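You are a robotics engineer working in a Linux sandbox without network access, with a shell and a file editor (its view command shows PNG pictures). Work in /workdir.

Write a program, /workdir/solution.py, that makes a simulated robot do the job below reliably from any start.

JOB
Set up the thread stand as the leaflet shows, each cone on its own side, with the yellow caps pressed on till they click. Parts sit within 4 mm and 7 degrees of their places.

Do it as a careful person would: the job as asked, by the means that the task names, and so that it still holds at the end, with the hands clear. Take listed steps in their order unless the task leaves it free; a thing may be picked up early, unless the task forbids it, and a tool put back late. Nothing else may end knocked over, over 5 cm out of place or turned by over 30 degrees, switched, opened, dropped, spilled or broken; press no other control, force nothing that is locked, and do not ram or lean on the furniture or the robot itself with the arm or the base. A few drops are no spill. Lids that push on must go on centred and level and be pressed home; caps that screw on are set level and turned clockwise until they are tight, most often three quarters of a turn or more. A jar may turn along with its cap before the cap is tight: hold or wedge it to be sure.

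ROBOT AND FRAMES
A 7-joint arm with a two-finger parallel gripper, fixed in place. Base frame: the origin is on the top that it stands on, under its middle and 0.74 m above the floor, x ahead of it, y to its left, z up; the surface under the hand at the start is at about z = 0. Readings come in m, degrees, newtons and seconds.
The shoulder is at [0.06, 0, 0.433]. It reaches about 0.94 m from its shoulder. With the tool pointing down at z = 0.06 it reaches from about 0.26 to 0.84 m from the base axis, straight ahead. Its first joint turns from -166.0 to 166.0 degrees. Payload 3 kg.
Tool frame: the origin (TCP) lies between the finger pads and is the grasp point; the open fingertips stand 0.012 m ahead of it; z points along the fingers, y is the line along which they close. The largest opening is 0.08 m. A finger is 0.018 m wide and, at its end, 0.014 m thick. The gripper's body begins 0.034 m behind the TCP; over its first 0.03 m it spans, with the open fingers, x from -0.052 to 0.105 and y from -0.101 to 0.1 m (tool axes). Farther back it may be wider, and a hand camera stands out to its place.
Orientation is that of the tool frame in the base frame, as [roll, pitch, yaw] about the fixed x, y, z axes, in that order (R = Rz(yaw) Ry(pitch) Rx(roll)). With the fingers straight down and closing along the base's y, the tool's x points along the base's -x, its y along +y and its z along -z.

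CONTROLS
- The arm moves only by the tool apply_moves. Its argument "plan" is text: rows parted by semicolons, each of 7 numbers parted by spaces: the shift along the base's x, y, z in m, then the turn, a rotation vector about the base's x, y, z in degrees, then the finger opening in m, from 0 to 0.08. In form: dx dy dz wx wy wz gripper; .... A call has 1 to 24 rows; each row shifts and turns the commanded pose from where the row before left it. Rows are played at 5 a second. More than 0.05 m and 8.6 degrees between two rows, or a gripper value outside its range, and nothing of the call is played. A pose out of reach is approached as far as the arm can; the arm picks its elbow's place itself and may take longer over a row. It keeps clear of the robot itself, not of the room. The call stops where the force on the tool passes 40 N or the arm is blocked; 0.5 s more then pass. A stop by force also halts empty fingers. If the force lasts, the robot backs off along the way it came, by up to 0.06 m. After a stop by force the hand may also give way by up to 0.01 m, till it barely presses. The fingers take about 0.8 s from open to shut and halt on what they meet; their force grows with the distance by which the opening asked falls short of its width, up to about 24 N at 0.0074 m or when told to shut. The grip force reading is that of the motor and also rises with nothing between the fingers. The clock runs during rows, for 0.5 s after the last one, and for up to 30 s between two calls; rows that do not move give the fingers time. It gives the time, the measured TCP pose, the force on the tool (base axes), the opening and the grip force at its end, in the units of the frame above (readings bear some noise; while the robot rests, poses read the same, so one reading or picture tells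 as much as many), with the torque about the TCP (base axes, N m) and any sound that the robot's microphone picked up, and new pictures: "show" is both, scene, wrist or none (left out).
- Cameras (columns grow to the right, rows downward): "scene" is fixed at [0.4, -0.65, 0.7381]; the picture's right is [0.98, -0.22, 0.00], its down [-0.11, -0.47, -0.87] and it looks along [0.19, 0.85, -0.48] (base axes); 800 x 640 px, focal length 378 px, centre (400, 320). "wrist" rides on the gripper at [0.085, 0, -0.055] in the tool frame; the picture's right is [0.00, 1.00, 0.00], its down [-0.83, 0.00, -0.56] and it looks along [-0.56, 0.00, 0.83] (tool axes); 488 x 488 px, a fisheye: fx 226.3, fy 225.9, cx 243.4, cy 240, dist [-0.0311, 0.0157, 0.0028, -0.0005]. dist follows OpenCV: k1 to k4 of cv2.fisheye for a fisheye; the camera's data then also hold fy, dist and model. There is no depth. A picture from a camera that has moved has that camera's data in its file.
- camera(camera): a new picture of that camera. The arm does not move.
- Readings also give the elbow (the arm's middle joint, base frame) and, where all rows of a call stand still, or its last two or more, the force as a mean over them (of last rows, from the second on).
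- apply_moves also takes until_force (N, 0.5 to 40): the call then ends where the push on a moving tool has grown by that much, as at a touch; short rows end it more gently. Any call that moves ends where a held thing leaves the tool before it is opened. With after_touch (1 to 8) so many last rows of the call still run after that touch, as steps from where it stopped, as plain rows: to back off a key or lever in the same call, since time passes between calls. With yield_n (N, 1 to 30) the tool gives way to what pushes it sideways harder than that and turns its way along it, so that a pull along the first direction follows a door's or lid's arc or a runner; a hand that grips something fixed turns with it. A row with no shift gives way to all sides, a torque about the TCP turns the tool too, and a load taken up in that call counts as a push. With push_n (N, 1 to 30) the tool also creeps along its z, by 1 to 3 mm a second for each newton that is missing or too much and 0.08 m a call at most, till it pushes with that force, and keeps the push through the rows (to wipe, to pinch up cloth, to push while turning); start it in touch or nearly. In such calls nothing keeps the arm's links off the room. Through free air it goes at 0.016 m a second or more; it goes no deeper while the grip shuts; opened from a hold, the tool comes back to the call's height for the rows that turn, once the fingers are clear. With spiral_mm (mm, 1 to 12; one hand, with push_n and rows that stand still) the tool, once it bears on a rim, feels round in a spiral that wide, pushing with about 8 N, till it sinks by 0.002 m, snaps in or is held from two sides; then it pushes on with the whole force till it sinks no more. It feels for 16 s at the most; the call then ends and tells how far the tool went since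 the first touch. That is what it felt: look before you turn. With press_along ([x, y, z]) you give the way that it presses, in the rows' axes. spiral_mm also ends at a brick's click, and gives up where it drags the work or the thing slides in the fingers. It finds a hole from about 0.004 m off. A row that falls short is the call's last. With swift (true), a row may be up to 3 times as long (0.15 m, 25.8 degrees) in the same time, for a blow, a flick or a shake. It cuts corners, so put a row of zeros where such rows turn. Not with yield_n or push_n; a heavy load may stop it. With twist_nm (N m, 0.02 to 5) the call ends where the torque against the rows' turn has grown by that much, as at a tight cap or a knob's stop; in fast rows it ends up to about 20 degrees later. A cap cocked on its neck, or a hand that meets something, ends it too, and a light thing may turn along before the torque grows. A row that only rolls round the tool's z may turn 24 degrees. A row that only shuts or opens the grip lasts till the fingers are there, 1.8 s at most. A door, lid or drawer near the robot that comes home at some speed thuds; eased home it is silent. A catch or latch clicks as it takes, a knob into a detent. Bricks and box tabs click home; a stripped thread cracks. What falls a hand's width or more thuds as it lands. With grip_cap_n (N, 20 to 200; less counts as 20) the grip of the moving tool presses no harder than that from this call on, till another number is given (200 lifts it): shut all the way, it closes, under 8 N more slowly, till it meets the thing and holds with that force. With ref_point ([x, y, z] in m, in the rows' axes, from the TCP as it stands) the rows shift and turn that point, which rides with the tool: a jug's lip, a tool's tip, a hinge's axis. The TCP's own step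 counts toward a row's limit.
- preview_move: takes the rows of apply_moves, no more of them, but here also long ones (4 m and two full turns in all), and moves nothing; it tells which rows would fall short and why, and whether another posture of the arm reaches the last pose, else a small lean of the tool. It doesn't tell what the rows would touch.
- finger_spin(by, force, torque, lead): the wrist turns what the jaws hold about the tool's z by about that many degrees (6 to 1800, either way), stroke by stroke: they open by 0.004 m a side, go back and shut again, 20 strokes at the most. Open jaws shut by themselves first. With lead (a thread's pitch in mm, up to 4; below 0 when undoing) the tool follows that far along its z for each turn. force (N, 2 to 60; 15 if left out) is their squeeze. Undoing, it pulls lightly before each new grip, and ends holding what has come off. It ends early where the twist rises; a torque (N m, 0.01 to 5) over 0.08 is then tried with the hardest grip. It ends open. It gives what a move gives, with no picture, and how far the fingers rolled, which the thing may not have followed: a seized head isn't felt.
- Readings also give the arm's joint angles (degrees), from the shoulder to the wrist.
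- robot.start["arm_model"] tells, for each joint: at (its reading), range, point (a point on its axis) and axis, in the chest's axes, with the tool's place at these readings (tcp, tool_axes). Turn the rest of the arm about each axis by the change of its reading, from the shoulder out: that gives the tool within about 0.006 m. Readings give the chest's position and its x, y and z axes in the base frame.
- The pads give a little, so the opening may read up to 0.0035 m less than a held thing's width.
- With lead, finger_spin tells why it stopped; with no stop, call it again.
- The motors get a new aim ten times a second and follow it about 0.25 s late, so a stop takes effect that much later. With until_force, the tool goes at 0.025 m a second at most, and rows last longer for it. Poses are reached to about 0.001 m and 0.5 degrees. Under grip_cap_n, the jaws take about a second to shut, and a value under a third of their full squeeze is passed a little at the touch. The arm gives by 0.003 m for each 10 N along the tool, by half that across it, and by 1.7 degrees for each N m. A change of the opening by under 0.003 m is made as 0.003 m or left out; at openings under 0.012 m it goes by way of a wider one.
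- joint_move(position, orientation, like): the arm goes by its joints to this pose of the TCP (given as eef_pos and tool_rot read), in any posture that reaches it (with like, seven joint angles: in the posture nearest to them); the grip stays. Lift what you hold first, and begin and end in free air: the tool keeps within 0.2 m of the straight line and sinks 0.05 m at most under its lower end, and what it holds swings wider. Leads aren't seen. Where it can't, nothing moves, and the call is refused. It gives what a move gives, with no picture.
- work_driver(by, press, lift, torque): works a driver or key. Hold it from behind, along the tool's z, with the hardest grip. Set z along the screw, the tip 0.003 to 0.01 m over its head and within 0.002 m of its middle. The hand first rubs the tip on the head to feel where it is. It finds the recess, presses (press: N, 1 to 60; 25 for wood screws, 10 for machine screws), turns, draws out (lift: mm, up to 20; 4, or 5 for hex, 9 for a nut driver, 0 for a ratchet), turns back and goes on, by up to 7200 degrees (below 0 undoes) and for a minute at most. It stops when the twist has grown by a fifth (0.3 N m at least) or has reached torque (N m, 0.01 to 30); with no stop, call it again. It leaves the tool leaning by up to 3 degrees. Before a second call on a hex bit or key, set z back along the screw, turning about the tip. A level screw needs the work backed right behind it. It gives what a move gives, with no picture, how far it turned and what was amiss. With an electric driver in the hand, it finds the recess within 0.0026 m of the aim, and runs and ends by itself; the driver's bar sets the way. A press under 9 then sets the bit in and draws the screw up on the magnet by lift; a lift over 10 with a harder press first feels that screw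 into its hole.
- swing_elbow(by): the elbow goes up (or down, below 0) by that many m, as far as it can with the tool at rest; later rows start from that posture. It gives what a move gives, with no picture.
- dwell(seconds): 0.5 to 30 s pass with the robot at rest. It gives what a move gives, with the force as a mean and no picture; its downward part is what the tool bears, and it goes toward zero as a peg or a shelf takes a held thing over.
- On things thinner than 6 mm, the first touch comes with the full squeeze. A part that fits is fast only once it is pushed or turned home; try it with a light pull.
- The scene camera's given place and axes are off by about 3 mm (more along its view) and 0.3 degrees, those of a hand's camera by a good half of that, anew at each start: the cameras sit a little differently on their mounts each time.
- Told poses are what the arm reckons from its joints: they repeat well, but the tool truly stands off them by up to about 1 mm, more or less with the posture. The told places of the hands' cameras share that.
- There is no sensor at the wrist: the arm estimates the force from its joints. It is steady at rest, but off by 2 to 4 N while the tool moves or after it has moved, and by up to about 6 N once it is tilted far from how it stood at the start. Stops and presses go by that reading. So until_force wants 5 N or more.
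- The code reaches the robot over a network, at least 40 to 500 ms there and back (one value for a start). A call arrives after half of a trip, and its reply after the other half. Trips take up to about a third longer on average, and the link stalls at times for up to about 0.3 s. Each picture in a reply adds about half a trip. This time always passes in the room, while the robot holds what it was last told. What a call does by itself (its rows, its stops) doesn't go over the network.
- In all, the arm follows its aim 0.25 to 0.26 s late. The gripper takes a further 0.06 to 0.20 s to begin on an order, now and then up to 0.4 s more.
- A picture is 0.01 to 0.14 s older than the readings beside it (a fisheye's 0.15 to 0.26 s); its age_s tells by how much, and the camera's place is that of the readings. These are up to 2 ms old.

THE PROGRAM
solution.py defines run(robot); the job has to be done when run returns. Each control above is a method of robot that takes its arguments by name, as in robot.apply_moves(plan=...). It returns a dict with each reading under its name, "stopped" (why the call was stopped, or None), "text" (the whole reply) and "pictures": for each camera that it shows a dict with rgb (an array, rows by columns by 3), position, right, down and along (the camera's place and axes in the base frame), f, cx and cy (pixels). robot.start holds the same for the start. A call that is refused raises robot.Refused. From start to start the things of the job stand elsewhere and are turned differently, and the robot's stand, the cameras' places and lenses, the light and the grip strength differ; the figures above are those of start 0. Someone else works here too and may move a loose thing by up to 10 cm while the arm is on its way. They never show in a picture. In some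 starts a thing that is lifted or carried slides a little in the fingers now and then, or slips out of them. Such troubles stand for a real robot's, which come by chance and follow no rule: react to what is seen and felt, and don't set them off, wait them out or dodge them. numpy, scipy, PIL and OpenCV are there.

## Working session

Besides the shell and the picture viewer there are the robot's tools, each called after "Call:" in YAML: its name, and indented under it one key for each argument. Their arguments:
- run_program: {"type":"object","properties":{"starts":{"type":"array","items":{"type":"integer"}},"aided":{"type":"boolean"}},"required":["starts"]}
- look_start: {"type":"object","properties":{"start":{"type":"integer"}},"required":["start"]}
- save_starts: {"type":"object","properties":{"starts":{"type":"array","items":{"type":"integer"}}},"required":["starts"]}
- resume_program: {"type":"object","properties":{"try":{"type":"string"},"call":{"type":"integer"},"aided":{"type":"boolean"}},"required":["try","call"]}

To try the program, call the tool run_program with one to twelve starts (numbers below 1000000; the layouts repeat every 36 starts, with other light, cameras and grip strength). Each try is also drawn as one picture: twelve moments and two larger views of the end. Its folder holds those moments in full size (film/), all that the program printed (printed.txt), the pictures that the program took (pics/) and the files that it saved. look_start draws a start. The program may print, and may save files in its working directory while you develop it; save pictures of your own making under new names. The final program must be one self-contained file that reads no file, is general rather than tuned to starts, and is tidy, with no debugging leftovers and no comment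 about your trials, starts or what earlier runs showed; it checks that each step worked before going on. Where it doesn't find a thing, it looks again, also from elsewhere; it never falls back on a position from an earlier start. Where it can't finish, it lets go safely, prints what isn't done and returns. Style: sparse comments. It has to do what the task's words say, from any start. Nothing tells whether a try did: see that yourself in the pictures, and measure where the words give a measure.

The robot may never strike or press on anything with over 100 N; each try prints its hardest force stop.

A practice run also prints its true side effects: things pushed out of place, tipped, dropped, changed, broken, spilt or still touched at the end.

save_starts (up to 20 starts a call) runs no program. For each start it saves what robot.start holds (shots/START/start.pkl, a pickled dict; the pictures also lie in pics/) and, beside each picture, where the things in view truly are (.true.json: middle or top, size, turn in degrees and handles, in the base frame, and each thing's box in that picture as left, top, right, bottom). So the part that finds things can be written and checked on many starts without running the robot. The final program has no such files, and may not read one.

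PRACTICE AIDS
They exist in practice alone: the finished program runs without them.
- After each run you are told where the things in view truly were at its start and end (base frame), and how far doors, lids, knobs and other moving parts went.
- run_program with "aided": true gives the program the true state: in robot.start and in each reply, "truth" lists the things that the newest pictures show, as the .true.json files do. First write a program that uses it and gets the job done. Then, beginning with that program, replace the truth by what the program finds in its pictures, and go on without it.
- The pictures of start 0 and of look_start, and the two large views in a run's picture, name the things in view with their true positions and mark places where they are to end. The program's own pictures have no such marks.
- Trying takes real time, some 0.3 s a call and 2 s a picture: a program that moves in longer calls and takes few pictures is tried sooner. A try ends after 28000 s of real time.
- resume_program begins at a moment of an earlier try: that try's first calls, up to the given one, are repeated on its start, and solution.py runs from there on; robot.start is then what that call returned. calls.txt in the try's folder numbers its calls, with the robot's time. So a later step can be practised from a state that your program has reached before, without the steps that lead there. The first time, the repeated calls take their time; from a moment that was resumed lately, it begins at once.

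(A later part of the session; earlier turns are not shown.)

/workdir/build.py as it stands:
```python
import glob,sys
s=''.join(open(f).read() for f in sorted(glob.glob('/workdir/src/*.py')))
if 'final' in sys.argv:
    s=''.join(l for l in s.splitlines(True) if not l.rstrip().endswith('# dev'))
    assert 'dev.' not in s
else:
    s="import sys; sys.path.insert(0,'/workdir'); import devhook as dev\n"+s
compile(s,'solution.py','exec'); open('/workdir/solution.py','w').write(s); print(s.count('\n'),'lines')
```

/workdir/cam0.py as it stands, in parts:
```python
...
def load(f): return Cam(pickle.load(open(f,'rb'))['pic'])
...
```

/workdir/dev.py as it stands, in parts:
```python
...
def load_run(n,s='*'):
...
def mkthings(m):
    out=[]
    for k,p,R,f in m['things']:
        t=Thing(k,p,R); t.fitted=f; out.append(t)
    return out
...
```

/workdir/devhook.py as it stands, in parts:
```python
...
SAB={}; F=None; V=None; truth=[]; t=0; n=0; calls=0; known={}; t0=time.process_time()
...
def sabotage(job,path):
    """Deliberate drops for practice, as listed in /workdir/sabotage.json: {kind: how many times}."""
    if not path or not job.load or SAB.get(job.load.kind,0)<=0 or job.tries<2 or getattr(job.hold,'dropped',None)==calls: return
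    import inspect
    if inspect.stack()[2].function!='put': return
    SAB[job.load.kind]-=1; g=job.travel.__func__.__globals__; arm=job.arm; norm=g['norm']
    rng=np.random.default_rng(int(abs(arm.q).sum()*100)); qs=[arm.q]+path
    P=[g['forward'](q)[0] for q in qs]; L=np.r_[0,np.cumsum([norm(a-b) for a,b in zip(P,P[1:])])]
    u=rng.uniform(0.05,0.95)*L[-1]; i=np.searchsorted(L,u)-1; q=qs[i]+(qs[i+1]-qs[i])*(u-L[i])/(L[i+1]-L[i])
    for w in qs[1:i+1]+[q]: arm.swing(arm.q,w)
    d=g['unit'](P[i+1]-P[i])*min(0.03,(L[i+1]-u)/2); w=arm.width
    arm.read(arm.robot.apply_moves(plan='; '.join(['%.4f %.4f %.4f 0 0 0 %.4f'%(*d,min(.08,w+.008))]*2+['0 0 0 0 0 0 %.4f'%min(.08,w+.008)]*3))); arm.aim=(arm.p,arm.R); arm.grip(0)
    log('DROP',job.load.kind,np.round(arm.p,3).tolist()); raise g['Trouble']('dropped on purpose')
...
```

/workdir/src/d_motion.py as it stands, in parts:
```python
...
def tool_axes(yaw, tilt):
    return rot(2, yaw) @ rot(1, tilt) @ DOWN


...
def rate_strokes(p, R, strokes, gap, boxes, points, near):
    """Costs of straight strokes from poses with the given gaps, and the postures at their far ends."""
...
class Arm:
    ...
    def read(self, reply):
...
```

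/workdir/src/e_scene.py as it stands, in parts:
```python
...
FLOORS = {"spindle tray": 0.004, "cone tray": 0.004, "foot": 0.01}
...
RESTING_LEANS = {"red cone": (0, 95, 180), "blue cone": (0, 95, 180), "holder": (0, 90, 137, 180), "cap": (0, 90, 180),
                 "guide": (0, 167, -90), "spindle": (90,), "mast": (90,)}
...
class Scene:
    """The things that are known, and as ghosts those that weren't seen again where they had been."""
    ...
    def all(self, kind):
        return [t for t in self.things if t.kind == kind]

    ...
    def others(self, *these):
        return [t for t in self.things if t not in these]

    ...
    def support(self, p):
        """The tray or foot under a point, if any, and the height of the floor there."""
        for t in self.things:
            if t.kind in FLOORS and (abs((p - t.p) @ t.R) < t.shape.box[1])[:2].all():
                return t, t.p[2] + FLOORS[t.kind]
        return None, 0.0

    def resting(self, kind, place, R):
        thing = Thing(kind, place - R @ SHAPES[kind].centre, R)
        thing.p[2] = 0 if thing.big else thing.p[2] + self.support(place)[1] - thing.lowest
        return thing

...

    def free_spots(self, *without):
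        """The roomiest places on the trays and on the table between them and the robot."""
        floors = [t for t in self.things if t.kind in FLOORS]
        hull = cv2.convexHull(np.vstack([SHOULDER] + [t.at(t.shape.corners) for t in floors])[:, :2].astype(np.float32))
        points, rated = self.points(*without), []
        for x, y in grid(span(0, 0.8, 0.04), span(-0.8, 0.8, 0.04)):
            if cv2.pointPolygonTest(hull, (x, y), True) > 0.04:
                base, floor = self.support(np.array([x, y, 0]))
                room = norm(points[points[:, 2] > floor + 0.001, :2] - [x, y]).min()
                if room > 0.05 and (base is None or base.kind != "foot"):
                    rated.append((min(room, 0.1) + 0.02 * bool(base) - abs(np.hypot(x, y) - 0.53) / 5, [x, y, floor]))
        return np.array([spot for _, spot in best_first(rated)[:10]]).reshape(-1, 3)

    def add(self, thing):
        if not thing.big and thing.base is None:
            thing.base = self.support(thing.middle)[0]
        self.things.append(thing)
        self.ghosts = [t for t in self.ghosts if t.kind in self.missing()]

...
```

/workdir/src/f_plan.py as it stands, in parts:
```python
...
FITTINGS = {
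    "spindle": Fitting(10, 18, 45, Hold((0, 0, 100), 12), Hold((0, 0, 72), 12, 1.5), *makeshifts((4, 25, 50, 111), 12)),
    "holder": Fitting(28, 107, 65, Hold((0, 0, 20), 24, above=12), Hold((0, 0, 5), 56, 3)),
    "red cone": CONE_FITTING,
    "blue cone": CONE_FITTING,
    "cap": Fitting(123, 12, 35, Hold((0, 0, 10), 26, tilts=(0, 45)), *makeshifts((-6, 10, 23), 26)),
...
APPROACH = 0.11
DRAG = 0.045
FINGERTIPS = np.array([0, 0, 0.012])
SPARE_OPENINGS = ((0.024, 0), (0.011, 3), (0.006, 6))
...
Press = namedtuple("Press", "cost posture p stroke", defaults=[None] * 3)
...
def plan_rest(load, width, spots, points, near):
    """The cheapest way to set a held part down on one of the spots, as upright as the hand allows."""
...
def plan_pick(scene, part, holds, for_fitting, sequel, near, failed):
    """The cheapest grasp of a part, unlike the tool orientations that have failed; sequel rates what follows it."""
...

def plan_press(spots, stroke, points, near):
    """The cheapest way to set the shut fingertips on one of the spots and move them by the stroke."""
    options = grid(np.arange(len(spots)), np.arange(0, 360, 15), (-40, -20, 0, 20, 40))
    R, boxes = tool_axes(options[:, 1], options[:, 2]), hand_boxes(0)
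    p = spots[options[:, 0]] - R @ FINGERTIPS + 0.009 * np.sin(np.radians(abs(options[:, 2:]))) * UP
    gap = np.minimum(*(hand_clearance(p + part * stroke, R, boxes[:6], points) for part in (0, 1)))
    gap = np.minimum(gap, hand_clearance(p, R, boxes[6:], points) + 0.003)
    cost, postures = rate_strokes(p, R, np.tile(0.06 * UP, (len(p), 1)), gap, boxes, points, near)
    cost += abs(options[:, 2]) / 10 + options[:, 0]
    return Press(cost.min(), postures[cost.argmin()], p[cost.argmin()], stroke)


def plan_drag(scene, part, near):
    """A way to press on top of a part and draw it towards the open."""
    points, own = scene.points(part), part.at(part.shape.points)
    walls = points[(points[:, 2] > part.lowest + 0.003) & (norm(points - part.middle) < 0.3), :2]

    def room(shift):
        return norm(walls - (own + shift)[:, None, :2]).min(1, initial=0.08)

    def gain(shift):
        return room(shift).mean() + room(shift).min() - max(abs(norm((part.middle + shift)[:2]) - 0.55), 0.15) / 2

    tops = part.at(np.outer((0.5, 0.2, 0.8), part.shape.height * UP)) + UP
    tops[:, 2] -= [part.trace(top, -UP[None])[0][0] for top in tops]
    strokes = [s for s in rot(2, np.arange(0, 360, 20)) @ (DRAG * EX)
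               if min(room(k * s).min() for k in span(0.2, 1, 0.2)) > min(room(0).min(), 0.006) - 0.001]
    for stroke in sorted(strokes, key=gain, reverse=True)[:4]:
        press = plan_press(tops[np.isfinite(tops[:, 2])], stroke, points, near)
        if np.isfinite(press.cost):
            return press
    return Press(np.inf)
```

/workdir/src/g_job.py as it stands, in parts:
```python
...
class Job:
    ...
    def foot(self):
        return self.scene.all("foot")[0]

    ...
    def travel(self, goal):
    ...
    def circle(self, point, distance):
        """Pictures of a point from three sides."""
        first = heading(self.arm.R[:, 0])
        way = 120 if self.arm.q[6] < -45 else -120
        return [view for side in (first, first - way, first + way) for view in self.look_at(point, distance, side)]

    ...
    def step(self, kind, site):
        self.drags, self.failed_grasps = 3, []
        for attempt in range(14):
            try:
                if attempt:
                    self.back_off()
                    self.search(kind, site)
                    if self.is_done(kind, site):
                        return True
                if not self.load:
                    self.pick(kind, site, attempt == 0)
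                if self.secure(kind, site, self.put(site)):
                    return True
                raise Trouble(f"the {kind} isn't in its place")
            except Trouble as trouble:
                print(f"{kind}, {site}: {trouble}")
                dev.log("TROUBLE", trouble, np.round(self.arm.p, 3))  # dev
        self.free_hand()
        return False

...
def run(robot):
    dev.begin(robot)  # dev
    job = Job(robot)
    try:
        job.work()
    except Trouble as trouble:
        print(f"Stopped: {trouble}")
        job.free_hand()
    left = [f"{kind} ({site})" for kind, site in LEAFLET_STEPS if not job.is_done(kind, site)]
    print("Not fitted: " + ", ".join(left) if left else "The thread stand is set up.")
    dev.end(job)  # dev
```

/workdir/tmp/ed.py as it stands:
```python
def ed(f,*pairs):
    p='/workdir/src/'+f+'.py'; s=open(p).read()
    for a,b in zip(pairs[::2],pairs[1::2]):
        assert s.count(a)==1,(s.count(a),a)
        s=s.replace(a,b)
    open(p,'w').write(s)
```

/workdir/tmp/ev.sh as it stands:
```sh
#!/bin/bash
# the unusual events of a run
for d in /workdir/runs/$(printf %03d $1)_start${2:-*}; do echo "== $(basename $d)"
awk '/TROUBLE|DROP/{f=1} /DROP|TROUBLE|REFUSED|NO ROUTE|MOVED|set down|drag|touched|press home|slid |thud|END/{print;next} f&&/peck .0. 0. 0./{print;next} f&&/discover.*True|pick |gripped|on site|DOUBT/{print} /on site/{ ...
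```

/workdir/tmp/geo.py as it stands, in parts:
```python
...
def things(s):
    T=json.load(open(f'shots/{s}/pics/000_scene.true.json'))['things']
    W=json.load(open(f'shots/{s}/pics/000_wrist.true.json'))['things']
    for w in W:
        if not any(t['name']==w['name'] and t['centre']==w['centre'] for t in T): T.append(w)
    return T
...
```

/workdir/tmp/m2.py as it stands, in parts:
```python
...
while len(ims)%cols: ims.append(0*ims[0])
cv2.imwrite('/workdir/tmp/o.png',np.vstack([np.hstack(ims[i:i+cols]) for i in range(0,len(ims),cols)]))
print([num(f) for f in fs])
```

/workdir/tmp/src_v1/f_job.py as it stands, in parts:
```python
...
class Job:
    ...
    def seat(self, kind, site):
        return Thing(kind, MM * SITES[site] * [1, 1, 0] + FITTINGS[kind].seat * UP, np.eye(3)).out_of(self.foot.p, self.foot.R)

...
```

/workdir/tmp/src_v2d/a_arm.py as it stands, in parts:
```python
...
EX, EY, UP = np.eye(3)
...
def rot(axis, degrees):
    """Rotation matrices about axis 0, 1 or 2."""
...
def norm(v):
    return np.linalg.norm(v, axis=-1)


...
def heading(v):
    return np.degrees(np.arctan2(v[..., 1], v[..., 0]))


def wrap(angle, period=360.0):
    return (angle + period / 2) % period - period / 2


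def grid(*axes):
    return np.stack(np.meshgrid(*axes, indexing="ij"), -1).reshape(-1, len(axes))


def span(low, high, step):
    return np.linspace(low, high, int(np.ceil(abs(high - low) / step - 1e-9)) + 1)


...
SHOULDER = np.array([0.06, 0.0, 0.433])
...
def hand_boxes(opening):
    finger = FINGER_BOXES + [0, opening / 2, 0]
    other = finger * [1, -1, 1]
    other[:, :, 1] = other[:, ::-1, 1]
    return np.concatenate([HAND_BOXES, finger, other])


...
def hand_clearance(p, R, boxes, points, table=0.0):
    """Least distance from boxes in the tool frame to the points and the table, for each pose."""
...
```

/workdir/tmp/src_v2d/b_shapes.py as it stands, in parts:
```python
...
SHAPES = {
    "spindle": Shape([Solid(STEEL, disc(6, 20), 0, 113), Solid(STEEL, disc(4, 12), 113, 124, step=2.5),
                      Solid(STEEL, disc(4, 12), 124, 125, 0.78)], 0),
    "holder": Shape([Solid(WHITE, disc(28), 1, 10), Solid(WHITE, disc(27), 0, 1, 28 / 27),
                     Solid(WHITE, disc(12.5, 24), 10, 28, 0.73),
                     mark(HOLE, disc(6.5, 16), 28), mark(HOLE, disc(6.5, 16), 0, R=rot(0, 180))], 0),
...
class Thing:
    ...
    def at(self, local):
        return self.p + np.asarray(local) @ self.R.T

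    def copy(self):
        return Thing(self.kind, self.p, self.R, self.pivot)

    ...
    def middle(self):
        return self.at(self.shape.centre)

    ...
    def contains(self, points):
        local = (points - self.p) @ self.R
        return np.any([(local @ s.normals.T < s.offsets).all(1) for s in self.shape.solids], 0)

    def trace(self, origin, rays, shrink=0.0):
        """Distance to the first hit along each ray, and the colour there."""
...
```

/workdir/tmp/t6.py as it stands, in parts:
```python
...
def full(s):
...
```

```bash
cd /workdir; python3 - <<'EOF'
exec(open('/workdir/tmp/ed.py').read())
s=open('src/f_plan.py').read()
i=s.index('def plan_drag(')
open('tmp/old_drag.py','w').write('DRAG=0.045\n'+s[s.index('def plan_press('):].replace('plan_drag','old_drag').replace('plan_press','old_press'))
s=s[:i]+'''def sliding_room(scene, part):
    """A map, centred on a part, of the places to which it can be slid."""
    def shadow(corners):
        cells = np.round((corners - part.middle)[:, 1::-1] / CELL).astype(np.int32) + MAP
        return cv2.fillConvexPoly(np.zeros((2 * MAP + 1, 2 * MAP + 1), np.uint8), cv2.convexHull(cells), 1)

    own, lowest = part.at(part.shape.corners), part.lowest
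    solids = [t.at(solid.corners) for t in scene.others(part) for solid in t.shape.solids]
    walls = np.max([shadow(c) for c in solids if c[:, 2].max() > lowest + 0.003 and c[:, 2].min() < own[:, 2].max()], 0)
    free = 1 - cv2.dilate(walls, shadow(own)[MAP - 25:MAP + 26, MAP - 25:MAP + 26])
    labels = cv2.connectedComponents(cv2.circle(free, (MAP, MAP), 2, 1, -1), connectivity=4)[1]
    return labels == labels[MAP, MAP]


def way_to_open(scene, part, points):
    """For each cell of that map, how far the part is from a place where the hand has room to grip it."""
    free = sliding_room(scene, part)
    cells = np.argwhere(free[::4, ::4]) * 4
    places = part.middle + np.pad(cells - MAP, ((0, 0), (0, 1))) * CELL
    handy = scene.on_table(places) & (abs(norm((places - SHOULDER)[:, :2]) - 0.52) < 0.22)
    way = np.full(free.shape, np.inf)
    if handy.any():
        cells, places = cells[handy], places[handy] + max(0.014 + part.lowest - part.middle[2], 0) * UP
        boxes, raised = hand_boxes(FITTINGS[part.kind].holds[0].width + 0.024), points[points[:, 2] > part.lowest + 0.002]
        yaws = heading(part.R[:, 2]) + np.arange(0, 360, 180 if 45 < part.lean < 135 else 45)
        gap = np.max([hand_clearance(places, np.tile(R, (len(places), 1, 1)), boxes, raised, -np.inf)
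                      for R in tool_axes(yaws, 0)], 0)
        way[tuple(cells[gap > min(0.012, gap.max() - 0.002)].T)] = 0
    for steps in range(1, 2 * MAP):
        reached = cv2.dilate((way < steps).astype(np.uint8), cv2.getStructuringElement(cv2.MORPH_ELLIPSE, (5, 5)))
        way[(reached > 0) & free & np.isinf(way)] = 2 * steps * CELL
    return way


def plan_drag(scene, part, near):
    """A way to press on top of a part and draw it towards the open."""
    points = scene.points(part)
    way = way_to_open(scene, part, points)
    strokes = np.concatenate([rot(2, np.arange(0, 360, 10)) @ EX * length for length in DRAGS])
    cells = np.round(span(0, 1, 0.04)[:, None, None] * strokes[:, :2] / CELL).astype(int) + MAP
    along = way[cells[..., 0], cells[..., 1]]
    left = np.where(np.isfinite(along).all(0) & (along[-1] < max(way[MAP, MAP], 0.02)), along[-1], np.inf)
    tops = part.at(np.outer((0.5, 0.2, 0.8), part.shape.height * UP)) + UP
    tops[:, 2] -= [part.trace(top, -UP[None])[0][0] for top in tops]
    for i in np.argsort(left + norm(strokes) / 4)[:min(np.isfinite(left).sum(), 12)]:
        press = plan_press(tops[np.isfinite(tops[:, 2])], strokes[i], points, near)
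        if np.isfinite(press.cost):
            return press
    return Press(np.inf)
'''
open('src/f_plan.py','w').write(s)
ed('f_plan','DRAG = 0.045\n','DRAGS = (0.03, 0.06, 0.1)\nCELL, MAP = 0.004, 100\n')
ed('f_plan',"way[(reached > 0) & free & np.isinf(way)] = 2 * steps * CELL\n    return way","way[(reached > 0) & free & np.isinf(way)] = steps\n    return way * 2 * CELL")
ed('f_plan',"""    cost += abs(options[:, 2]) / 10 + options[:, 0]
""","""    cost += rate_strokes(p, R, np.tile(stroke * [1, 1, 0], (len(p), 1)), gap, boxes, points, near)[0] / 2
    cost += abs(options[:, 2]) / 10 + options[:, 0]
""")
ed('e_scene','''    def free_spots(self, *without):
        """The roomiest places on the trays and on the table between them and the robot."""
        floors = [t for t in self.things if t.kind in FLOORS]
        hull = cv2.convexHull(np.vstack([SHOULDER] + [t.at(t.shape.corners) for t in floors])[:, :2].astype(np.float32))
        points, rated = self.points(*without), []
        for x, y in grid(span(0, 0.8, 0.04), span(-0.8, 0.8, 0.04)):
            if cv2.pointPolygonTest(hull, (x, y), True) > 0.04:
                base, floor = self.support(np.array([x, y, 0]))
                room = norm(points[points[:, 2] > floor + 0.001, :2] - [x, y]).min()
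                if room > 0.05 and (base is None or base.kind != "foot"):
                    rated.append((min(room, 0.1) + 0.02 * bool(base) - abs(np.hypot(x, y) - 0.53) / 5, [x, y, floor]))
''','''    def on_table(self, places):
        """Which of the places are surely on the table, as they lie between the robot and the big things."""
        corners = np.vstack([SHOULDER] + [t.at(t.shape.corners) for t in self.things if t.big])
        hull = cv2.convexHull(corners[:, :2].astype(np.float32))
        return np.array([cv2.pointPolygonTest(hull, tuple(p[:2]), True) > 0.04 for p in places], bool)

    def free_spots(self, *without):
        """The roomiest places on the trays and on the table."""
        points, rated = self.points(*without), []
        places = grid(span(0, 0.8, 0.04), span(-0.8, 0.8, 0.04))
        for x, y in places[self.on_table(places)]:
            base, floor = self.support(np.array([x, y, 0]))
            room = norm(points[:, :2] - [x, y])[points[:, 2] > floor + 0.001].min()
            if room > 0.05 and (base is None or base.kind != "foot"):
                rated.append((min(room, 0.1) + 0.02 * bool(base) - abs(np.hypot(x, y) - 0.53) / 5, [x, y, floor]))
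''')
EOF
cat > tmp/g1.py <<'EOF'
# planning bench: random fallen poses near the foot; direct grasp? freed by drags (pure translations)?
exec(open('/workdir/dev.py').read()); exec(open('/workdir/tmp/old_drag.py').read())
rng=np.random.default_rng(int(sys.argv[1])); N=int(sys.argv[2]); USE_OLD='old' in sys.argv
RUNS=[(40,s) for s in (86,87,88,89,90,93,94,95,96,97,98)]+[(33,s) for s in (62,63,64,65,66,67,68,69,71,72,73)]
def scene_at(run,step):
    ms=[m for m in load_run(*run).values() if m['load'] and sum(f for *_,f in m['things'])==step]
    if not ms: return None
    m=ms[0]; sc=Scene(); sc.things=mkthings(m); return sc,m
def graspable(sc,part,q):
    rest=lambda part,load,width: plan_rest(load,width,sc.free_spots(part),sc.points(part),q).cost
    return np.isfinite(plan_pick(sc,part,FITTINGS[part.kind].holds,False,rest,q,[]).cost)
def case():
    while True:
        run=RUNS[rng.integers(len(RUNS))]; step=int(rng.integers(10)); r=scene_at(run,step)
        if not r: continue
        sc,m=r; kind=m['load'][0]; foot=sc.all('foot')[0]
        for _ in range(50):
            place=foot.p+rot(2,rng.uniform(0,360))@EX*0.22*np.sqrt(rng.uniform())
            R=rot(2,rng.uniform(0,360))@rot(0,rng.choice(RESTING_LEANS[kind]))@rot(2,rng.uniform(0,360)*(SHAPES[kind].symmetry==0))
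            part=sc.resting(kind,place,R); pts=part.at(part.shape.points)
            if len({sc.support(p)[1] for p in pts})>1: continue
            P=sc.points(); P=P[P[:,2]>part.lowest+0.002]
            if norm(P[:,None]-pts).min()<0.006 or any(t.contains(pts+0.002*UP).any() for t in sc.things): continue
            leaf=sc.all('leaflet')[0]
            if ((pts-leaf.p)@leaf.R)[:,1].max()>-0.095: continue
            sc.add(part); return run,step,sc,part
if __name__=='__main__':
  for i in range(N):
    run,step,sc,part=case(); foot=sc.all('foot')[0]; loc=lambda:np.round((part.middle-foot.p)@foot.R*1000).astype(int)
    q=np.array([heading(foot.p-SHOULDER),0,0,140,0,40,-45.]); t0=time.time()
    head=f"{sys.argv[1]}/{i} {run[1]} step {step} {part.kind} at {loc()} lean {part.lean:.0f} dir {wrap(heading(part.R[:,2])-heading(foot.R[:,0]),180):.0f}"
    if graspable(sc,part,q): print(head,'DIRECT',flush=True); continue
    p0=part.p.copy(); res=[]
    for planner,limit in ((old_drag,3),(plan_drag,6))[0 if USE_OLD else 1:]:
        part.p=p0.copy(); out='LIMIT'
        for n in range(limit):
            press=planner(sc,part,q)
            if np.isinf(press.cost): out=f'STUCK{n}'; break
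            part.p=part.p+press.stroke; part.p[2]+=sc.support(part.middle)[1]-part.lowest
            if graspable(sc,part,q): out=f'FREED{n+1}'; break
        res.append(f'{planner.__name__} {out} {loc()[:2]}')
    print(head,'|',' | '.join(res),'%.0fs'%(time.time()-t0),flush=True)
EOF
export OMP_NUM_THREADS=1 OPENBLAS_NUM_THREADS=1; (timeout 550 python3 tmp/g1.py 1 150 old > tmp/g1_1.txt 2>&1 &) ; timeout 550 python3 tmp/g1.py 2 150 old > tmp/g1_2.txt 2>&1; cat tmp/g1_[12].txt | grep -c DIRECT; cat tmp/g1_[12].txt | grep -v DIRECT
```

```text
258
1/2 94 step 9 guide at [ 89 125  37] lean 90 dir 37 | old_drag LIMIT [ 44 130] | plan_drag FREED1 [81 96] 4s
1/11 68 step 9 guide at [   5 -143   37] lean 90 dir -74 | old_drag FREED3 [-111 -209] | plan_drag LIMIT [ 17 -85] 8s
1/15 67 step 9 guide at [-157 -103   37] lean 90 dir -34 | old_drag FREED1 [-174 -145] | plan_drag LIMIT [-146  -22] 7s
1/18 64 step 9 guide at [ -94 -166   37] lean 90 dir 27 | old_drag FREED1 [-118 -204] | plan_drag FREED2 [ 101 -139] 5s
1/52 94 step 0 spindle at [-119  155    6] lean 90 dir -7 | old_drag LIMIT [ 10 124] | plan_drag FREED1 [-30 110] 7s
1/66 88 step 3 holder at [-193   58   21] lean 137 dir 41 | old_drag FREED1 [-215   18] | plan_drag FREED1 [-213    1] 7s
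1/67 63 step 0 spindle at [-93 141   6] lean 90 dir 3 | old_drag FREED2 [ -4 130] | plan_drag FREED1 [-73 119] 5s
1/86 89 step 6 cap at [-116   62    9] lean 0 dir 2 | old_drag FREED1 [-94 101] | plan_drag FREED1 [-107  121] 2s
1/115 68 step 1 spindle at [-114   46    6] lean 90 dir 79 | old_drag FREED1 [-104   89] | plan_drag FREED1 [-100  104] 2s
2/6 96 step 7 cap at [-11 140  13] lean 90 dir -21 | old_drag FREED2 [-14 125] | plan_drag FREED1 [-111  142] 6s
2/14 86 step 9 guide at [ 114 -125   37] lean 90 dir -81 | old_drag LIMIT [  -5 -176] | plan_drag LIMIT [ 114 -125] 9s
2/42 63 step 9 guide at [  70 -178   37] lean 90 dir -60 | old_drag FREED1 [  26 -188] | plan_drag STUCK0 [  70 -178] 2s
2/47 73 step 0 spindle at [-126   95    6] lean 90 dir -80 | old_drag LIMIT [-124   50] | plan_drag FREED1 [-118  123] 3s
2/49 62 step 1 spindle at [-137   37    6] lean 90 dir 71 | old_drag FREED1 [-120   79] | plan_drag FREED1 [-99 130] 3s
2/69 89 step 5 blue cone at [-56 103  23] lean 95 dir -3 | old_drag FREED1 [-15 120] | plan_drag FREED1 [-85 112] 5s
2/74 96 step 1 spindle at [ 32 163   6] lean 90 dir -6 | old_drag LIMIT [ 24 119] | plan_drag FREED1 [ 31 103] 4s
2/96 73 step 6 cap at [ -6 -29  19] lean 180 dir 22 | old_drag STUCK0 [ -6 -29] | plan_drag STUCK0 [ -6 -29] 6s
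2/126 90 step 1 spindle at [-24 -79   6] lean 90 dir 8 | old_drag FREED1 [ -20 -124] | plan_drag FREED1 [ 75 -88] 2s
2/128 88 step 1 spindle at [ 31 153   6] lean 90 dir 27 | old_drag FREED1 [-11 137] | plan_drag FREED1 [ 77 115] 3s
2/129 63 step 9 guide at [ 137 -127   37] lean 90 dir -74 | old_drag FREED2 [  66 -174] | plan_drag STUCK0 [ 137 -127] 3s
```

```bash
cd /workdir; python3 - <<'EOF'
exec(open('/workdir/tmp/ed.py').read())
ed('f_plan',"""        way[tuple(cells[gap > min(0.012, gap.max() - 0.002)].T)] = 0
""","""        wanted = max(gap[norm(cells - MAP).argmin()] + 0.02, 0.012)
        way[tuple(cells[gap > min(wanted, gap.max() - 0.002)].T)] = 0
""")
ed('f_plan',"""        boxes, raised = hand_boxes(FITTINGS[part.kind].holds[0].width + 0.024), points[points[:, 2] > part.lowest + 0.002]
""","""        boxes = hand_boxes(FITTINGS[part.kind].holds[0].width + 0.024)
        raised = points[points[:, 2] > part.lowest + 0.002]
""")
ed('g_job',"self.drags, self.failed_grasps = 3, []","self.drags, self.failed_grasps = 6, []")
EOF
cat > tmp/g2.py <<'EOF'
exec(open('/workdir/tmp/g1.py').read().split("if __name__")[0].replace("int(sys.argv[1])","0").replace("int(sys.argv[2])","0"))
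M=load_run(40,91)
for call in (90,160):
    m=[m for m in M.values() if m['call']>=call and sum(k=='spindle' for k,*_ in m['things'])==2][0] if call>100 else [m for m in M.values() if m['call']<=call and sum(k=='spindle' for k,*_ in m['things'])==2][-1]
    sc=Scene(); sc.things=mkthings(m); part=[t for t in sc.all('spindle') if not t.fitted][0]; foot=sc.all('foot')[0]
    q=np.array([heading(foot.p-SHOULDER),0,0,140,0,40,-45.]); loc=lambda:np.round((part.middle-foot.p)@foot.R*1000).astype(int)
    print('from',loc(),graspable(sc,part,q))
    way=way_to_open(sc,part,sc.points(part)); im=np.where(np.isfinite(way),255-np.clip(way*500,0,200),0).astype(np.uint8); im=cv2.cvtColor(im,cv2.COLOR_GRAY2BGR); im[way==0]=(0,200,0); im[98:103,98:103]=(0,0,255)
    cv2.imwrite('tmp/o.png',cv2.resize(im[::-1,::-1],None,fx=3,fy=3,interpolation=0))
    for n in range(6):
        press=plan_drag(sc,part,q)
        if np.isinf(press.cost): print('stuck'); break
        part.p=part.p+press.stroke; g=graspable(sc,part,q); print(loc(),round(press.cost,1),g)
        if g: break
EOF
export OMP_NUM_THREADS=1 OPENBLAS_NUM_THREADS=1; python3 tmp/g2.py
```

```text
from [-28 150   6] False
[-67 104   6] 3.8 True
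from [  1 117   6] False
[-22  98   6] 1.0 False
[-50 109   6] 1.0 True
```

View /workdir/tmp/o.png

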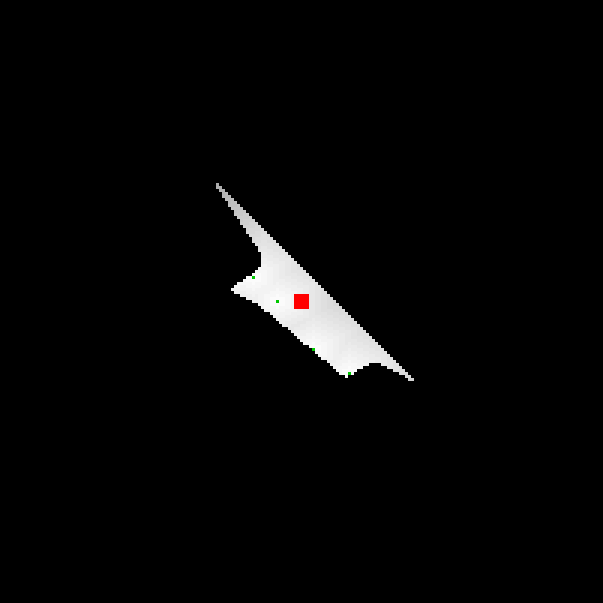

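```bash
cd /workdir; cat >> devhook.py <<'EOF'

def restore(job):
    """For resume_program: sabotage.json {"resume": [run, start, view number]} gives the job its state of then."""
    if 'resume' not in SAB: return
    run,start,number=SAB['resume']; g=job.travel.__func__.__globals__
    f=open('/workdir/runs/%03d_start%d/views.pkl'%(run,start),'rb')
    while True:
        m=pickle.load(f)
        if m['n']==number: break
    job.mount.place,job.mount.axes,job.mount.error,job.balance=m['place'],m['axes'],m['mount'].copy(),m['balance']
    for k,p,R,fitted in m['things']:
        if not fitted: job.scene.add(g['Thing'](k,p,R,0.012 if k in g['RODS'] and R[2,2]>.99 else None))
    for k,p,R,fitted in m['things']:
        if fitted:
            site=min(g['SITES'],key=lambda s:np.linalg.norm(g['seat_on'](job.foot,k,s).p-p)); seat=g['seat_on'](job.foot,k,site)
            seat.fitted=True; job.scene.add(seat); job.stacks[site].append(seat)
    job.survey=lambda:None; job.calibrate=lambda v:None
EOF
python3 - <<'EOF'
exec(open('/workdir/tmp/ed.py').read())
ed('g_job',"    job = Job(robot)\n","    job = Job(robot)\n    dev.restore(job)  # dev\n")
s=open('/workdir/devhook.py').read()
s=s.replace("u=rng.uniform(0.05,0.95)*L[-1]","u=rng.uniform(*SAB.get('where',(0.05,0.95)))*L[-1]")
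open('/workdir/devhook.py','w').write(s)
EOF
python3 build.py; sed -n 204,216p runs/040_start91/log.txt | cut -c1-110 | grep -E "view|TROUBLE"
```

```text
2036 lines
 120.3 c66 TROUBLE the part slipped out [0.585 0.1   0.178]
 128.8 c74 -- view 23 tcp [0.555 0.081 0.241] cpu 22
 133.3 c76 -- view 24 tcp [0.615 0.084 0.242] cpu 22
 140.7 c78 -- view 25 tcp [0.583 0.135 0.242] cpu 22
```

```bash
cd /workdir; echo '{"resume":[40,91,23]}' > sabotage.json
```

```text
(no output)
```

Call:
resume_program:
  try: "040_start91"
  call: 74
  aided: true

```text
start 91: the program ran to its end; ended at 658 s after 333 calls; force stops 0; side effects: none; picture: runs/041_start91/film.png
truly, at the start (base frame, m): thread stand foot middle [0.554, 0.14, 0.018], turned -129.0 degrees; cone spindle middle [0.85, 0.316, 0.067], turned -146.0 degrees; cone holder middle [0.77, 0.4, 0.018], turned -146.0 degrees; red thread cone middle [0.365, -0.13, 0.044], turned -148.0 degrees; cone spindle middle [0.792, 0.277, 0.067], turned -146.0 degrees; cone holder middle [0.687, 0.344, 0.018], turned -146.0 degrees; blue thread cone middle [0.458, -0.072, 0.044], turned -148.0 degrees; guide mast middle [0.734, 0.238, 0.091], turned -146.0 degrees; thread guide middle [0.344, 0.007, 0.013], turned -148.0 degrees; spindle cap middle [0.435, 0.002, 0.013], turned -148.0 degrees; spindle cap middle [0.308, -0.077, 0.013], turned -148.0 degrees; thread stand leaflet middle [0.714, -0.075, 0.133], turned -135.0 degrees; thread cone tray middle [0.374, -0.042, 0.007], turned -148.0 degrees
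truly, at the end (base frame, m): thread stand foot middle [0.554, 0.14, 0.018], turned -129.0 degrees; cone holder middle [0.505, 0.109, 0.042], turned -169.0 degrees; red thread cone middle [0.574, 0.194, 0.078], turned -97.0 degrees; cone holder middle [0.575, 0.194, 0.042], turned -155.0 degrees; blue thread cone middle [0.505, 0.108, 0.078], turned -128.0 degrees; guide mast middle [0.584, 0.116, 0.097], turned -130.0 degrees; thread guide middle [0.562, 0.134, 0.171], turned -130.0 degrees; spindle cap middle [0.575, 0.194, 0.132], turned -142.0 degrees; spindle cap middle [0.505, 0.109, 0.132], turned -112.0 degrees; thread stand leaflet middle [0.714, -0.075, 0.133], turned -135.0 degrees; thread cone tray middle [0.374, -0.042, 0.007], turned -148.0 degrees; spindle tray middle [0.753, 0.334, 0.014], turned -146.0 degrees
spindle, right: no spindle is in sight
spindle, right: the spindle had to be drawn out
spindle, right: the spindle needs another grip
The thread stand is set up.
```

```bash
cd /workdir; echo '{"spindle":1,"mast":1,"where":[0.6,0.95]}' > sabotage.json; rm -rf tmp/src_v2e; cp -r src tmp/src_v2e; bash tmp/ev.sh 41 91 | head -30
```

```text
== 041_start91
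 128.8 c0 TROUBLE no spindle is in sight [0.555 0.082 0.241]
 144.0 c8 on site spindle 0.04 err -69.7 -85.8 -0.2 lean 0.2/0 0.3
 144.0 c8 discover spindle 0.59 err 0.8 0.7 0.0 lean 90.0/90 True
 161.0 c15 discover spindle 0.52 err 0.5 -0.8 0.0 lean 90.0/90 True
 161.0 c15 drag spindle 4.0 [0.688 0.065 0.024] [-0.01 0.059 0. ]
 179.8 c20 touched [ 0.4 -0.3 -0.2] [-0.1 1.2 0.3]
 184.1 c22 dragged [-9.6 58.8 -0.1] [ 1.6 -0.3 2.7]
 185.0 c23 TROUBLE the spindle had to be drawn out [0.677 0.124 0.081]
 193.6 c31 MOVED cone spindle [0.687, 0.066, 0.006] 149.0 -> [0.676, 0.125, 0.006] 150.0 tilt 90 tcp [0.652 0.148 0.242]
 202.6 c35 discover spindle 0.59 err 0.4 0.7 0.0 lean 90.0/90 True
 202.6 c35 pick spindle cost 8.77 tilt -90.0 hold 100. 0.036 lean 90
 223.4 c43 gripped 0.0105 in tool [99.6 -1.1 7.3]
 225.9 c45 set down 6.3 [0.382 0.173 0.002] 24
 243.7 c55 TROUBLE the spindle needs another grip [0.367 0.164 0.183]
 261.7 c67 discover spindle 0.48 err -2.2 -1.8 0.0 lean 90.0/90 True
 276.3 c73 discover spindle 0.39 err 1.5 1.0 0.0 lean 90.0/90 True
 276.3 c73 pick spindle cost 2.5 tilt -90.0 hold 119. 0.032 lean 90
 296.3 c82 pick spindle cost 4.81 tilt 90.0 hold 100. 0.036 lean 90
 310.2 c90 gripped 0.0105 in tool [-100. -0.4 7.3]
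 330.3 c102 peck [0. 0. 0.] 9.7 of 18 [0.3 1.1 0.4]
 338.4 c109 on site spindle 0.44 err 0.7 -0.6 -1.5 lean 0.5/0 -1.0
 657.6 c333 END cpu 31
```

Call:
run_program:
  starts: [200,201,202,203,204,205]
  aided: true

```text
start 200: the program ran to its end; ended at 1562 s after 672 calls; force stops 0; side effects: none; picture: runs/042_start200/film.png
truly, at the start (base frame, m): thread stand foot middle [0.525, 0.147, 0.018], turned 36.0 degrees; cone spindle middle [0.251, -0.028, 0.067], turned 36.0 degrees; cone holder middle [0.335, -0.109, 0.018], turned 36.0 degrees; red thread cone middle [0.712, 0.427, 0.044], turned 36.0 degrees; cone spindle middle [0.308, 0.013, 0.067], turned 36.0 degrees; cone holder middle [0.416, -0.05, 0.018], turned 36.0 degrees; blue thread cone middle [0.623, 0.363, 0.044], turned 36.0 degrees; guide mast middle [0.364, 0.054, 0.091], turned 36.0 degrees; thread guide middle [0.742, 0.291, 0.013], turned 36.0 degrees; spindle cap middle [0.65, 0.29, 0.013], turned 36.0 degrees; spindle cap middle [0.772, 0.378, 0.013], turned 36.0 degrees; spindle tray middle [0.349, -0.043, 0.014], turned 36.0 degrees
truly, at the end (base frame, m): thread stand foot middle [0.525, 0.147, 0.018], turned 36.0 degrees; cone holder middle [0.492, 0.1, 0.042], turned 42.0 degrees; red thread cone middle [0.492, 0.101, 0.078], turned 12.0 degrees; cone holder middle [0.58, 0.166, 0.042], turned -31.0 degrees; blue thread cone middle [0.58, 0.167, 0.078], turned 14.0 degrees; guide mast middle [0.379, 0.165, 0.006], turned -157.0 degrees; thread guide middle [0.742, 0.291, 0.013], turned 36.0 degrees; spindle cap middle [0.493, 0.101, 0.132], turned 0.0 degrees; spindle cap middle [0.58, 0.166, 0.132], turned 28.0 degrees; thread stand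 leaflet middle [0.325, 0.332, 0.133], turned 44.0 degrees; thread cone tray middle [0.708, 0.338, 0.007], turned 36.0 degrees; spindle tray middle [0.349, -0.043, 0.014], turned 36.0 degrees
spindle, left: dropped on purpose
mast, back: dropped on purpose
mast, back: the mast had to be drawn out
mast, back: the mast had to be drawn out
mast, back: the mast had to be drawn out
mast, back: the mast had to be drawn out
mast, back: the mast had to be drawn out
mast, back: the mast had to be drawn out
mast, back: the mast can't be reached where it is
mast, back: the mast can't be reached where it is
mast, back: the mast can't be reached where it is
mast, back: the mast can't be reached where it is
mast, back: the mast can't be reached where it is
mast, back: the mast can't be reached where it is
mast, back: the mast can't be reached where it is
mast, back: the mast had to be drawn out
mast, back: the mast had to be drawn out
mast, back: the mast had to be drawn out
mast, back: the mast had to be drawn out
mast, back: the mast had to be drawn out
mast, back: the mast had to be drawn out
mast, back: the mast can't be reached where it is
mast, back: the mast can't be reached where it is
mast, back: the mast can't be reached where it is
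mast, back: the mast can't be reached where it is
mast, back: the mast can't be reached where it is
mast, back: the mast can't be reached where it is
mast, back: the mast can't be reached where it is
mast, back: the mast can't be reached where it is
Not fitted: mast (back), guide (back)

start 201: the program ran to its end; ended at 682 s after 378 calls; force stops 0; side effects: none; picture: runs/042_start201/film.png
truly, at the start (base frame, m): thread stand foot middle [0.302, 0.454, 0.018], turned 84.0 degrees; cone spindle middle [0.228, 0.092, 0.067], turned 99.0 degrees; cone holder middle [0.339, 0.129, 0.018], turned 99.0 degrees; red thread cone middle [0.178, 0.758, 0.044], turned 110.0 degrees; cone spindle middle [0.217, 0.161, 0.067], turned 99.0 degrees; cone holder middle [0.323, 0.228, 0.018], turned 99.0 degrees; blue thread cone middle [0.215, 0.655, 0.044], turned 110.0 degrees; guide mast middle [0.207, 0.23, 0.091], turned 99.0 degrees; thread guide middle [0.317, 0.75, 0.013], turned 110.0 degrees; spindle cap middle [0.293, 0.662, 0.013], turned 110.0 degrees; spindle cap middle [0.241, 0.803, 0.013], turned 110.0 degrees; thread stand leaflet middle [-0.004, 0.444, 0.133], turned 91.0 degrees; thread cone tray middle [0.262, 0.73, 0.007], turned 110.0 degrees
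truly, at the end (base frame, m): thread stand foot middle [0.302, 0.454, 0.018], turned 84.0 degrees; cone holder middle [0.326, 0.507, 0.042], turned 123.0 degrees; red thread cone middle [0.314, 0.397, 0.078], turned 74.0 degrees; cone holder middle [0.314, 0.397, 0.042], turned 14.0 degrees; blue thread cone middle [0.325, 0.506, 0.078], turned 55.0 degrees; guide mast middle [0.262, 0.458, 0.097], turned 84.0 degrees; thread guide middle [0.29, 0.455, 0.172], turned 84.0 degrees; spindle cap middle [0.314, 0.397, 0.132], turned 75.0 degrees; spindle cap middle [0.326, 0.506, 0.132], turned 134.0 degrees; thread stand leaflet middle [-0.004, 0.444, 0.133], turned 91.0 degrees; thread cone tray middle [0.262, 0.73, 0.007], turned 110.0 degrees; spindle tray middle [0.286, 0.171, 0.014], turned 99.0 degrees
spindle, left: dropped on purpose
spindle, right: the leaflet isn't where it was
blue cone, right: the blue cone isn't where it was
mast, back: dropped on purpose
The thread stand is set up.

start 202: the program ran to its end; ended at 1212 s after 644 calls; force stops 0; side effects: none; picture: runs/042_start202/film.png
truly, at the start (base frame, m): thread stand foot middle [0.469, 0.278, 0.018], turned 46.0 degrees; cone spindle middle [0.18, 0.108, 0.067], turned 39.0 degrees; cone holder middle [0.267, 0.031, 0.018], turned 39.0 degrees; red thread cone middle [0.619, 0.548, 0.044], turned 51.0 degrees; cone spindle middle [0.235, 0.152, 0.067], turned 39.0 degrees; cone holder middle [0.346, 0.093, 0.018], turned 39.0 degrees; blue thread cone middle [0.55, 0.462, 0.044], turned 51.0 degrees; guide mast middle [0.29, 0.195, 0.091], turned 39.0 degrees; thread guide middle [0.685, 0.425, 0.013], turned 51.0 degrees; spindle cap middle [0.597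, 0.399, 0.013], turned 51.0 degrees; spindle cap middle [0.69, 0.517, 0.013], turned 51.0 degrees; thread stand leaflet middle [0.251, 0.47, 0.133], turned 45.0 degrees; spindle tray middle [0.279, 0.097, 0.014], turned 39.0 degrees
truly, at the end (base frame, m): thread stand foot middle [0.469, 0.278, 0.018], turned 46.0 degrees; cone holder middle [0.52, 0.306, 0.042], turned 26.0 degrees; red thread cone middle [0.445, 0.227, 0.078], turned -7.0 degrees; cone holder middle [0.444, 0.226, 0.042], turned 103.0 degrees; blue thread cone middle [0.52, 0.307, 0.078], turned 42.0 degrees; guide mast middle [0.44, 0.306, 0.097], turned 48.0 degrees; thread guide middle [0.461, 0.287, 0.172], turned 48.0 degrees; spindle cap middle [0.444, 0.226, 0.132], turned 10.0 degrees; spindle cap middle [0.52, 0.306, 0.132], turned 38.0 degrees; thread stand leaflet middle [0.251, 0.47, 0.133], turned 45.0 degrees; thread cone tray middle [0.639, 0.461, 0.007], turned 51.0 degrees; spindle tray middle [0.278, 0.097, 0.014], turned 39.0 degrees
spindle, left: dropped on purpose
spindle, right: the spindle needs another grip
spindle, right: the spindle had to be drawn out
spindle, right: the spindle won't go on
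spindle, right: the spindle won't go on
spindle, right: the spindle needs another grip
mast, back: dropped on purpose
The thread stand is set up.

start 203: the program ran to its end; ended at 1014 s after 558 calls; force stops 0; side effects: none; picture: runs/042_start203/film.png
truly, at the start (base frame, m): thread stand foot middle [0.502, 0.194, 0.018], turned 50.0 degrees; cone spindle middle [0.231, 0.018, 0.067], turned 37.0 degrees; cone holder middle [0.316, -0.062, 0.018], turned 37.0 degrees; red thread cone middle [0.7, 0.479, 0.044], turned 44.0 degrees; cone spindle middle [0.287, 0.06, 0.067], turned 37.0 degrees; cone holder middle [0.396, -0.002, 0.018], turned 37.0 degrees; blue thread cone middle [0.622, 0.402, 0.044], turned 44.0 degrees; guide mast middle [0.343, 0.102, 0.091], turned 37.0 degrees; thread guide middle [0.75, 0.349, 0.013], turned 44.0 degrees; spindle cap middle [0.66, 0.334, 0.013], turned 44.0 degrees; spindle cap middle [0.767, 0.439, 0.013], turned 44.0 degrees; spindle tray middle [0.329, 0.004, 0.014], turned 37.0 degrees; thread stand leaflet middle [0.322, 0.399, 0.133], turned 45.0 degrees
truly, at the end (base frame, m): thread stand foot middle [0.502, 0.194, 0.018], turned 50.0 degrees; cone spindle middle [0.489, 0.417, 0.006], turned -45.0 degrees; cone holder middle [0.316, -0.062, 0.018], turned 37.0 degrees; red thread cone middle [0.481, 0.14, 0.078], turned 5.0 degrees; cone holder middle [0.48, 0.14, 0.042], turned -33.0 degrees; blue thread cone middle [0.622, 0.402, 0.044], turned 44.0 degrees; guide mast middle [0.472, 0.219, 0.097], turned -130.0 degrees; thread guide middle [0.494, 0.201, 0.171], turned 50.0 degrees; spindle cap middle [0.48, 0.14, 0.132], turned 4.0 degrees; spindle cap middle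 [0.767, 0.439, 0.013], turned 44.0 degrees; thread stand leaflet middle [0.322, 0.399, 0.133], turned 45.0 degrees; spindle tray middle [0.329, 0.004, 0.014], turned 37.0 degrees; thread cone tray middle [0.71, 0.39, 0.007], turned 44.0 degrees
spindle, left: dropped on purpose
spindle, right: the spindle can't be reached where it is
spindle, right: the spindle needs another grip
spindle, right: the spindle had to be drawn out
spindle, right: the spindle can't be reached where it is
spindle, right: the spindle can't be reached where it is
spindle, right: the spindle can't be reached where it is
spindle, right: the spindle can't be reached where it is
spindle, right: the spindle can't be reached where it is
spindle, right: the spindle can't be reached where it is
spindle, right: the spindle can't be reached where it is
spindle, right: the spindle can't be reached where it is
spindle, right: the spindle can't be reached where it is
spindle, right: the spindle can't be reached where it is
spindle, right: the spindle can't be reached where it is
mast, back: dropped on purpose
spindle, right: the spindle can't be reached where it is
spindle, right: the spindle can't be reached where it is
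spindle, right: the spindle can't be reached where it is
spindle, right: the spindle can't be reached where it is
spindle, right: the spindle can't be reached where it is
spindle, right: the spindle can't be reached where it is
spindle, right: the spindle can't be reached where it is
spindle, right: the spindle can't be reached where it is
spindle, right: the spindle can't be reached where it is
spindle, right: the spindle can't be reached where it is
spindle, right: the spindle can't be reached where it is
spindle, right: the spindle can't be reached where it is
spindle, right: the spindle can't be reached where it is
spindle, right: the spindle can't be reached where it is
Not fitted: spindle (right), holder (right), blue cone (right), cap (right)

start 204: the program ran to its end; ended at 676 s after 374 calls; force stops 0; side effects: none; picture: runs/042_start204/film.png
truly, at the start (base frame, m): thread stand foot middle [0.461, -0.277, 0.018], turned -179.0 degrees; cone spindle middle [0.768, -0.347, 0.067], turned -180.0 degrees; cone holder middle [0.748, -0.232, 0.018], turned -180.0 degrees; red thread cone middle [0.157, -0.364, 0.044], turned 173.0 degrees; cone spindle middle [0.698, -0.347, 0.067], turned -180.0 degrees; cone holder middle [0.648, -0.232, 0.018], turned -180.0 degrees; blue thread cone middle [0.266, -0.377, 0.044], turned 173.0 degrees; guide mast middle [0.628, -0.347, 0.091], turned -180.0 degrees; thread guide middle [0.227, -0.243, 0.013], turned 173.0 degrees; spindle cap middle [0.295, -0.305, 0.013], turned 173.0 degrees; spindle cap middle [0.146, -0.287, 0.013], turned 173.0 degrees; spindle tray middle [0.698, -0.277, 0.014], turned -180.0 degrees
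truly, at the end (base frame, m): thread stand foot middle [0.461, -0.277, 0.018], turned -179.0 degrees; cone holder middle [0.516, -0.257, 0.042], turned 167.0 degrees; red thread cone middle [0.516, -0.258, 0.078], turned -141.0 degrees; cone holder middle [0.406, -0.261, 0.042], turned 151.0 degrees; blue thread cone middle [0.406, -0.261, 0.078], turned -156.0 degrees; guide mast middle [0.462, -0.316, 0.097], turned -89.0 degrees; thread guide middle [0.462, -0.287, 0.171], turned -179.0 degrees; spindle cap middle [0.516, -0.257, 0.132], turned -157.0 degrees; spindle cap middle [0.406, -0.26, 0.132], turned -139.0 degrees; thread stand leaflet middle [0.45, -0.556, 0.133], turned -179.0 degrees; spindle tray middle [0.698, -0.277, 0.014], turned -180.0 degrees; thread cone tray middle [0.22, -0.301, 0.007], turned 173.0 degrees
spindle, left: dropped on purpose
mast, back: dropped on purpose
The thread stand is set up.

start 205: the program ran to its end; ended at 934 s after 518 calls; force stops 0; side effects: none; picture: runs/042_start205/film.png
truly, at the start (base frame, m): thread stand foot middle [0.538, 0.173, 0.018], turned 57.0 degrees; cone spindle middle [0.233, 0.024, 0.067], turned 44.0 degrees; cone holder middle [0.328, -0.044, 0.018], turned 44.0 degrees; red thread cone middle [0.685, 0.474, 0.044], turned 42.0 degrees; cone spindle middle [0.283, 0.073, 0.067], turned 44.0 degrees; cone holder middle [0.4, 0.026, 0.018], turned 44.0 degrees; blue thread cone middle [0.603, 0.401, 0.044], turned 42.0 degrees; guide mast middle [0.333, 0.122, 0.091], turned 44.0 degrees; thread guide middle [0.729, 0.342, 0.013], turned 42.0 degrees; spindle cap middle [0.638, 0.332, 0.013], turned 42.0 degrees; spindle cap middle [0.75, 0.431,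 0.013], turned 42.0 degrees; spindle tray middle [0.332, 0.023, 0.014], turned 44.0 degrees
truly, at the end (base frame, m): thread stand foot middle [0.539, 0.173, 0.018], turned 59.0 degrees; cone holder middle [0.527, 0.116, 0.042], turned 83.0 degrees; red thread cone middle [0.528, 0.117, 0.078], turned 22.0 degrees; cone holder middle [0.583, 0.211, 0.042], turned -2.0 degrees; blue thread cone middle [0.583, 0.211, 0.078], turned 25.0 degrees; guide mast middle [0.505, 0.193, 0.097], turned 150.0 degrees; thread guide middle [0.529, 0.179, 0.172], turned 60.0 degrees; spindle cap middle [0.527, 0.117, 0.132], turned 57.0 degrees; spindle cap middle [0.583, 0.211, 0.132], turned -103.0 degrees; thread stand leaflet middle [0.342, 0.422, 0.133], turned 44.0 degrees; thread cone tray middle [0.691, 0.385, 0.007], turned 42.0 degrees; spindle tray middle [0.331, 0.023, 0.014], turned 45.0 degrees
spindle, left: dropped on purpose
cap, right: the cap isn't where it was
mast, back: dropped on purpose
mast, back: the socket's rim can't be felt
mast, back: the socket's rim can't be felt
mast, back: the mast needs another grip
The thread stand is set up.
```

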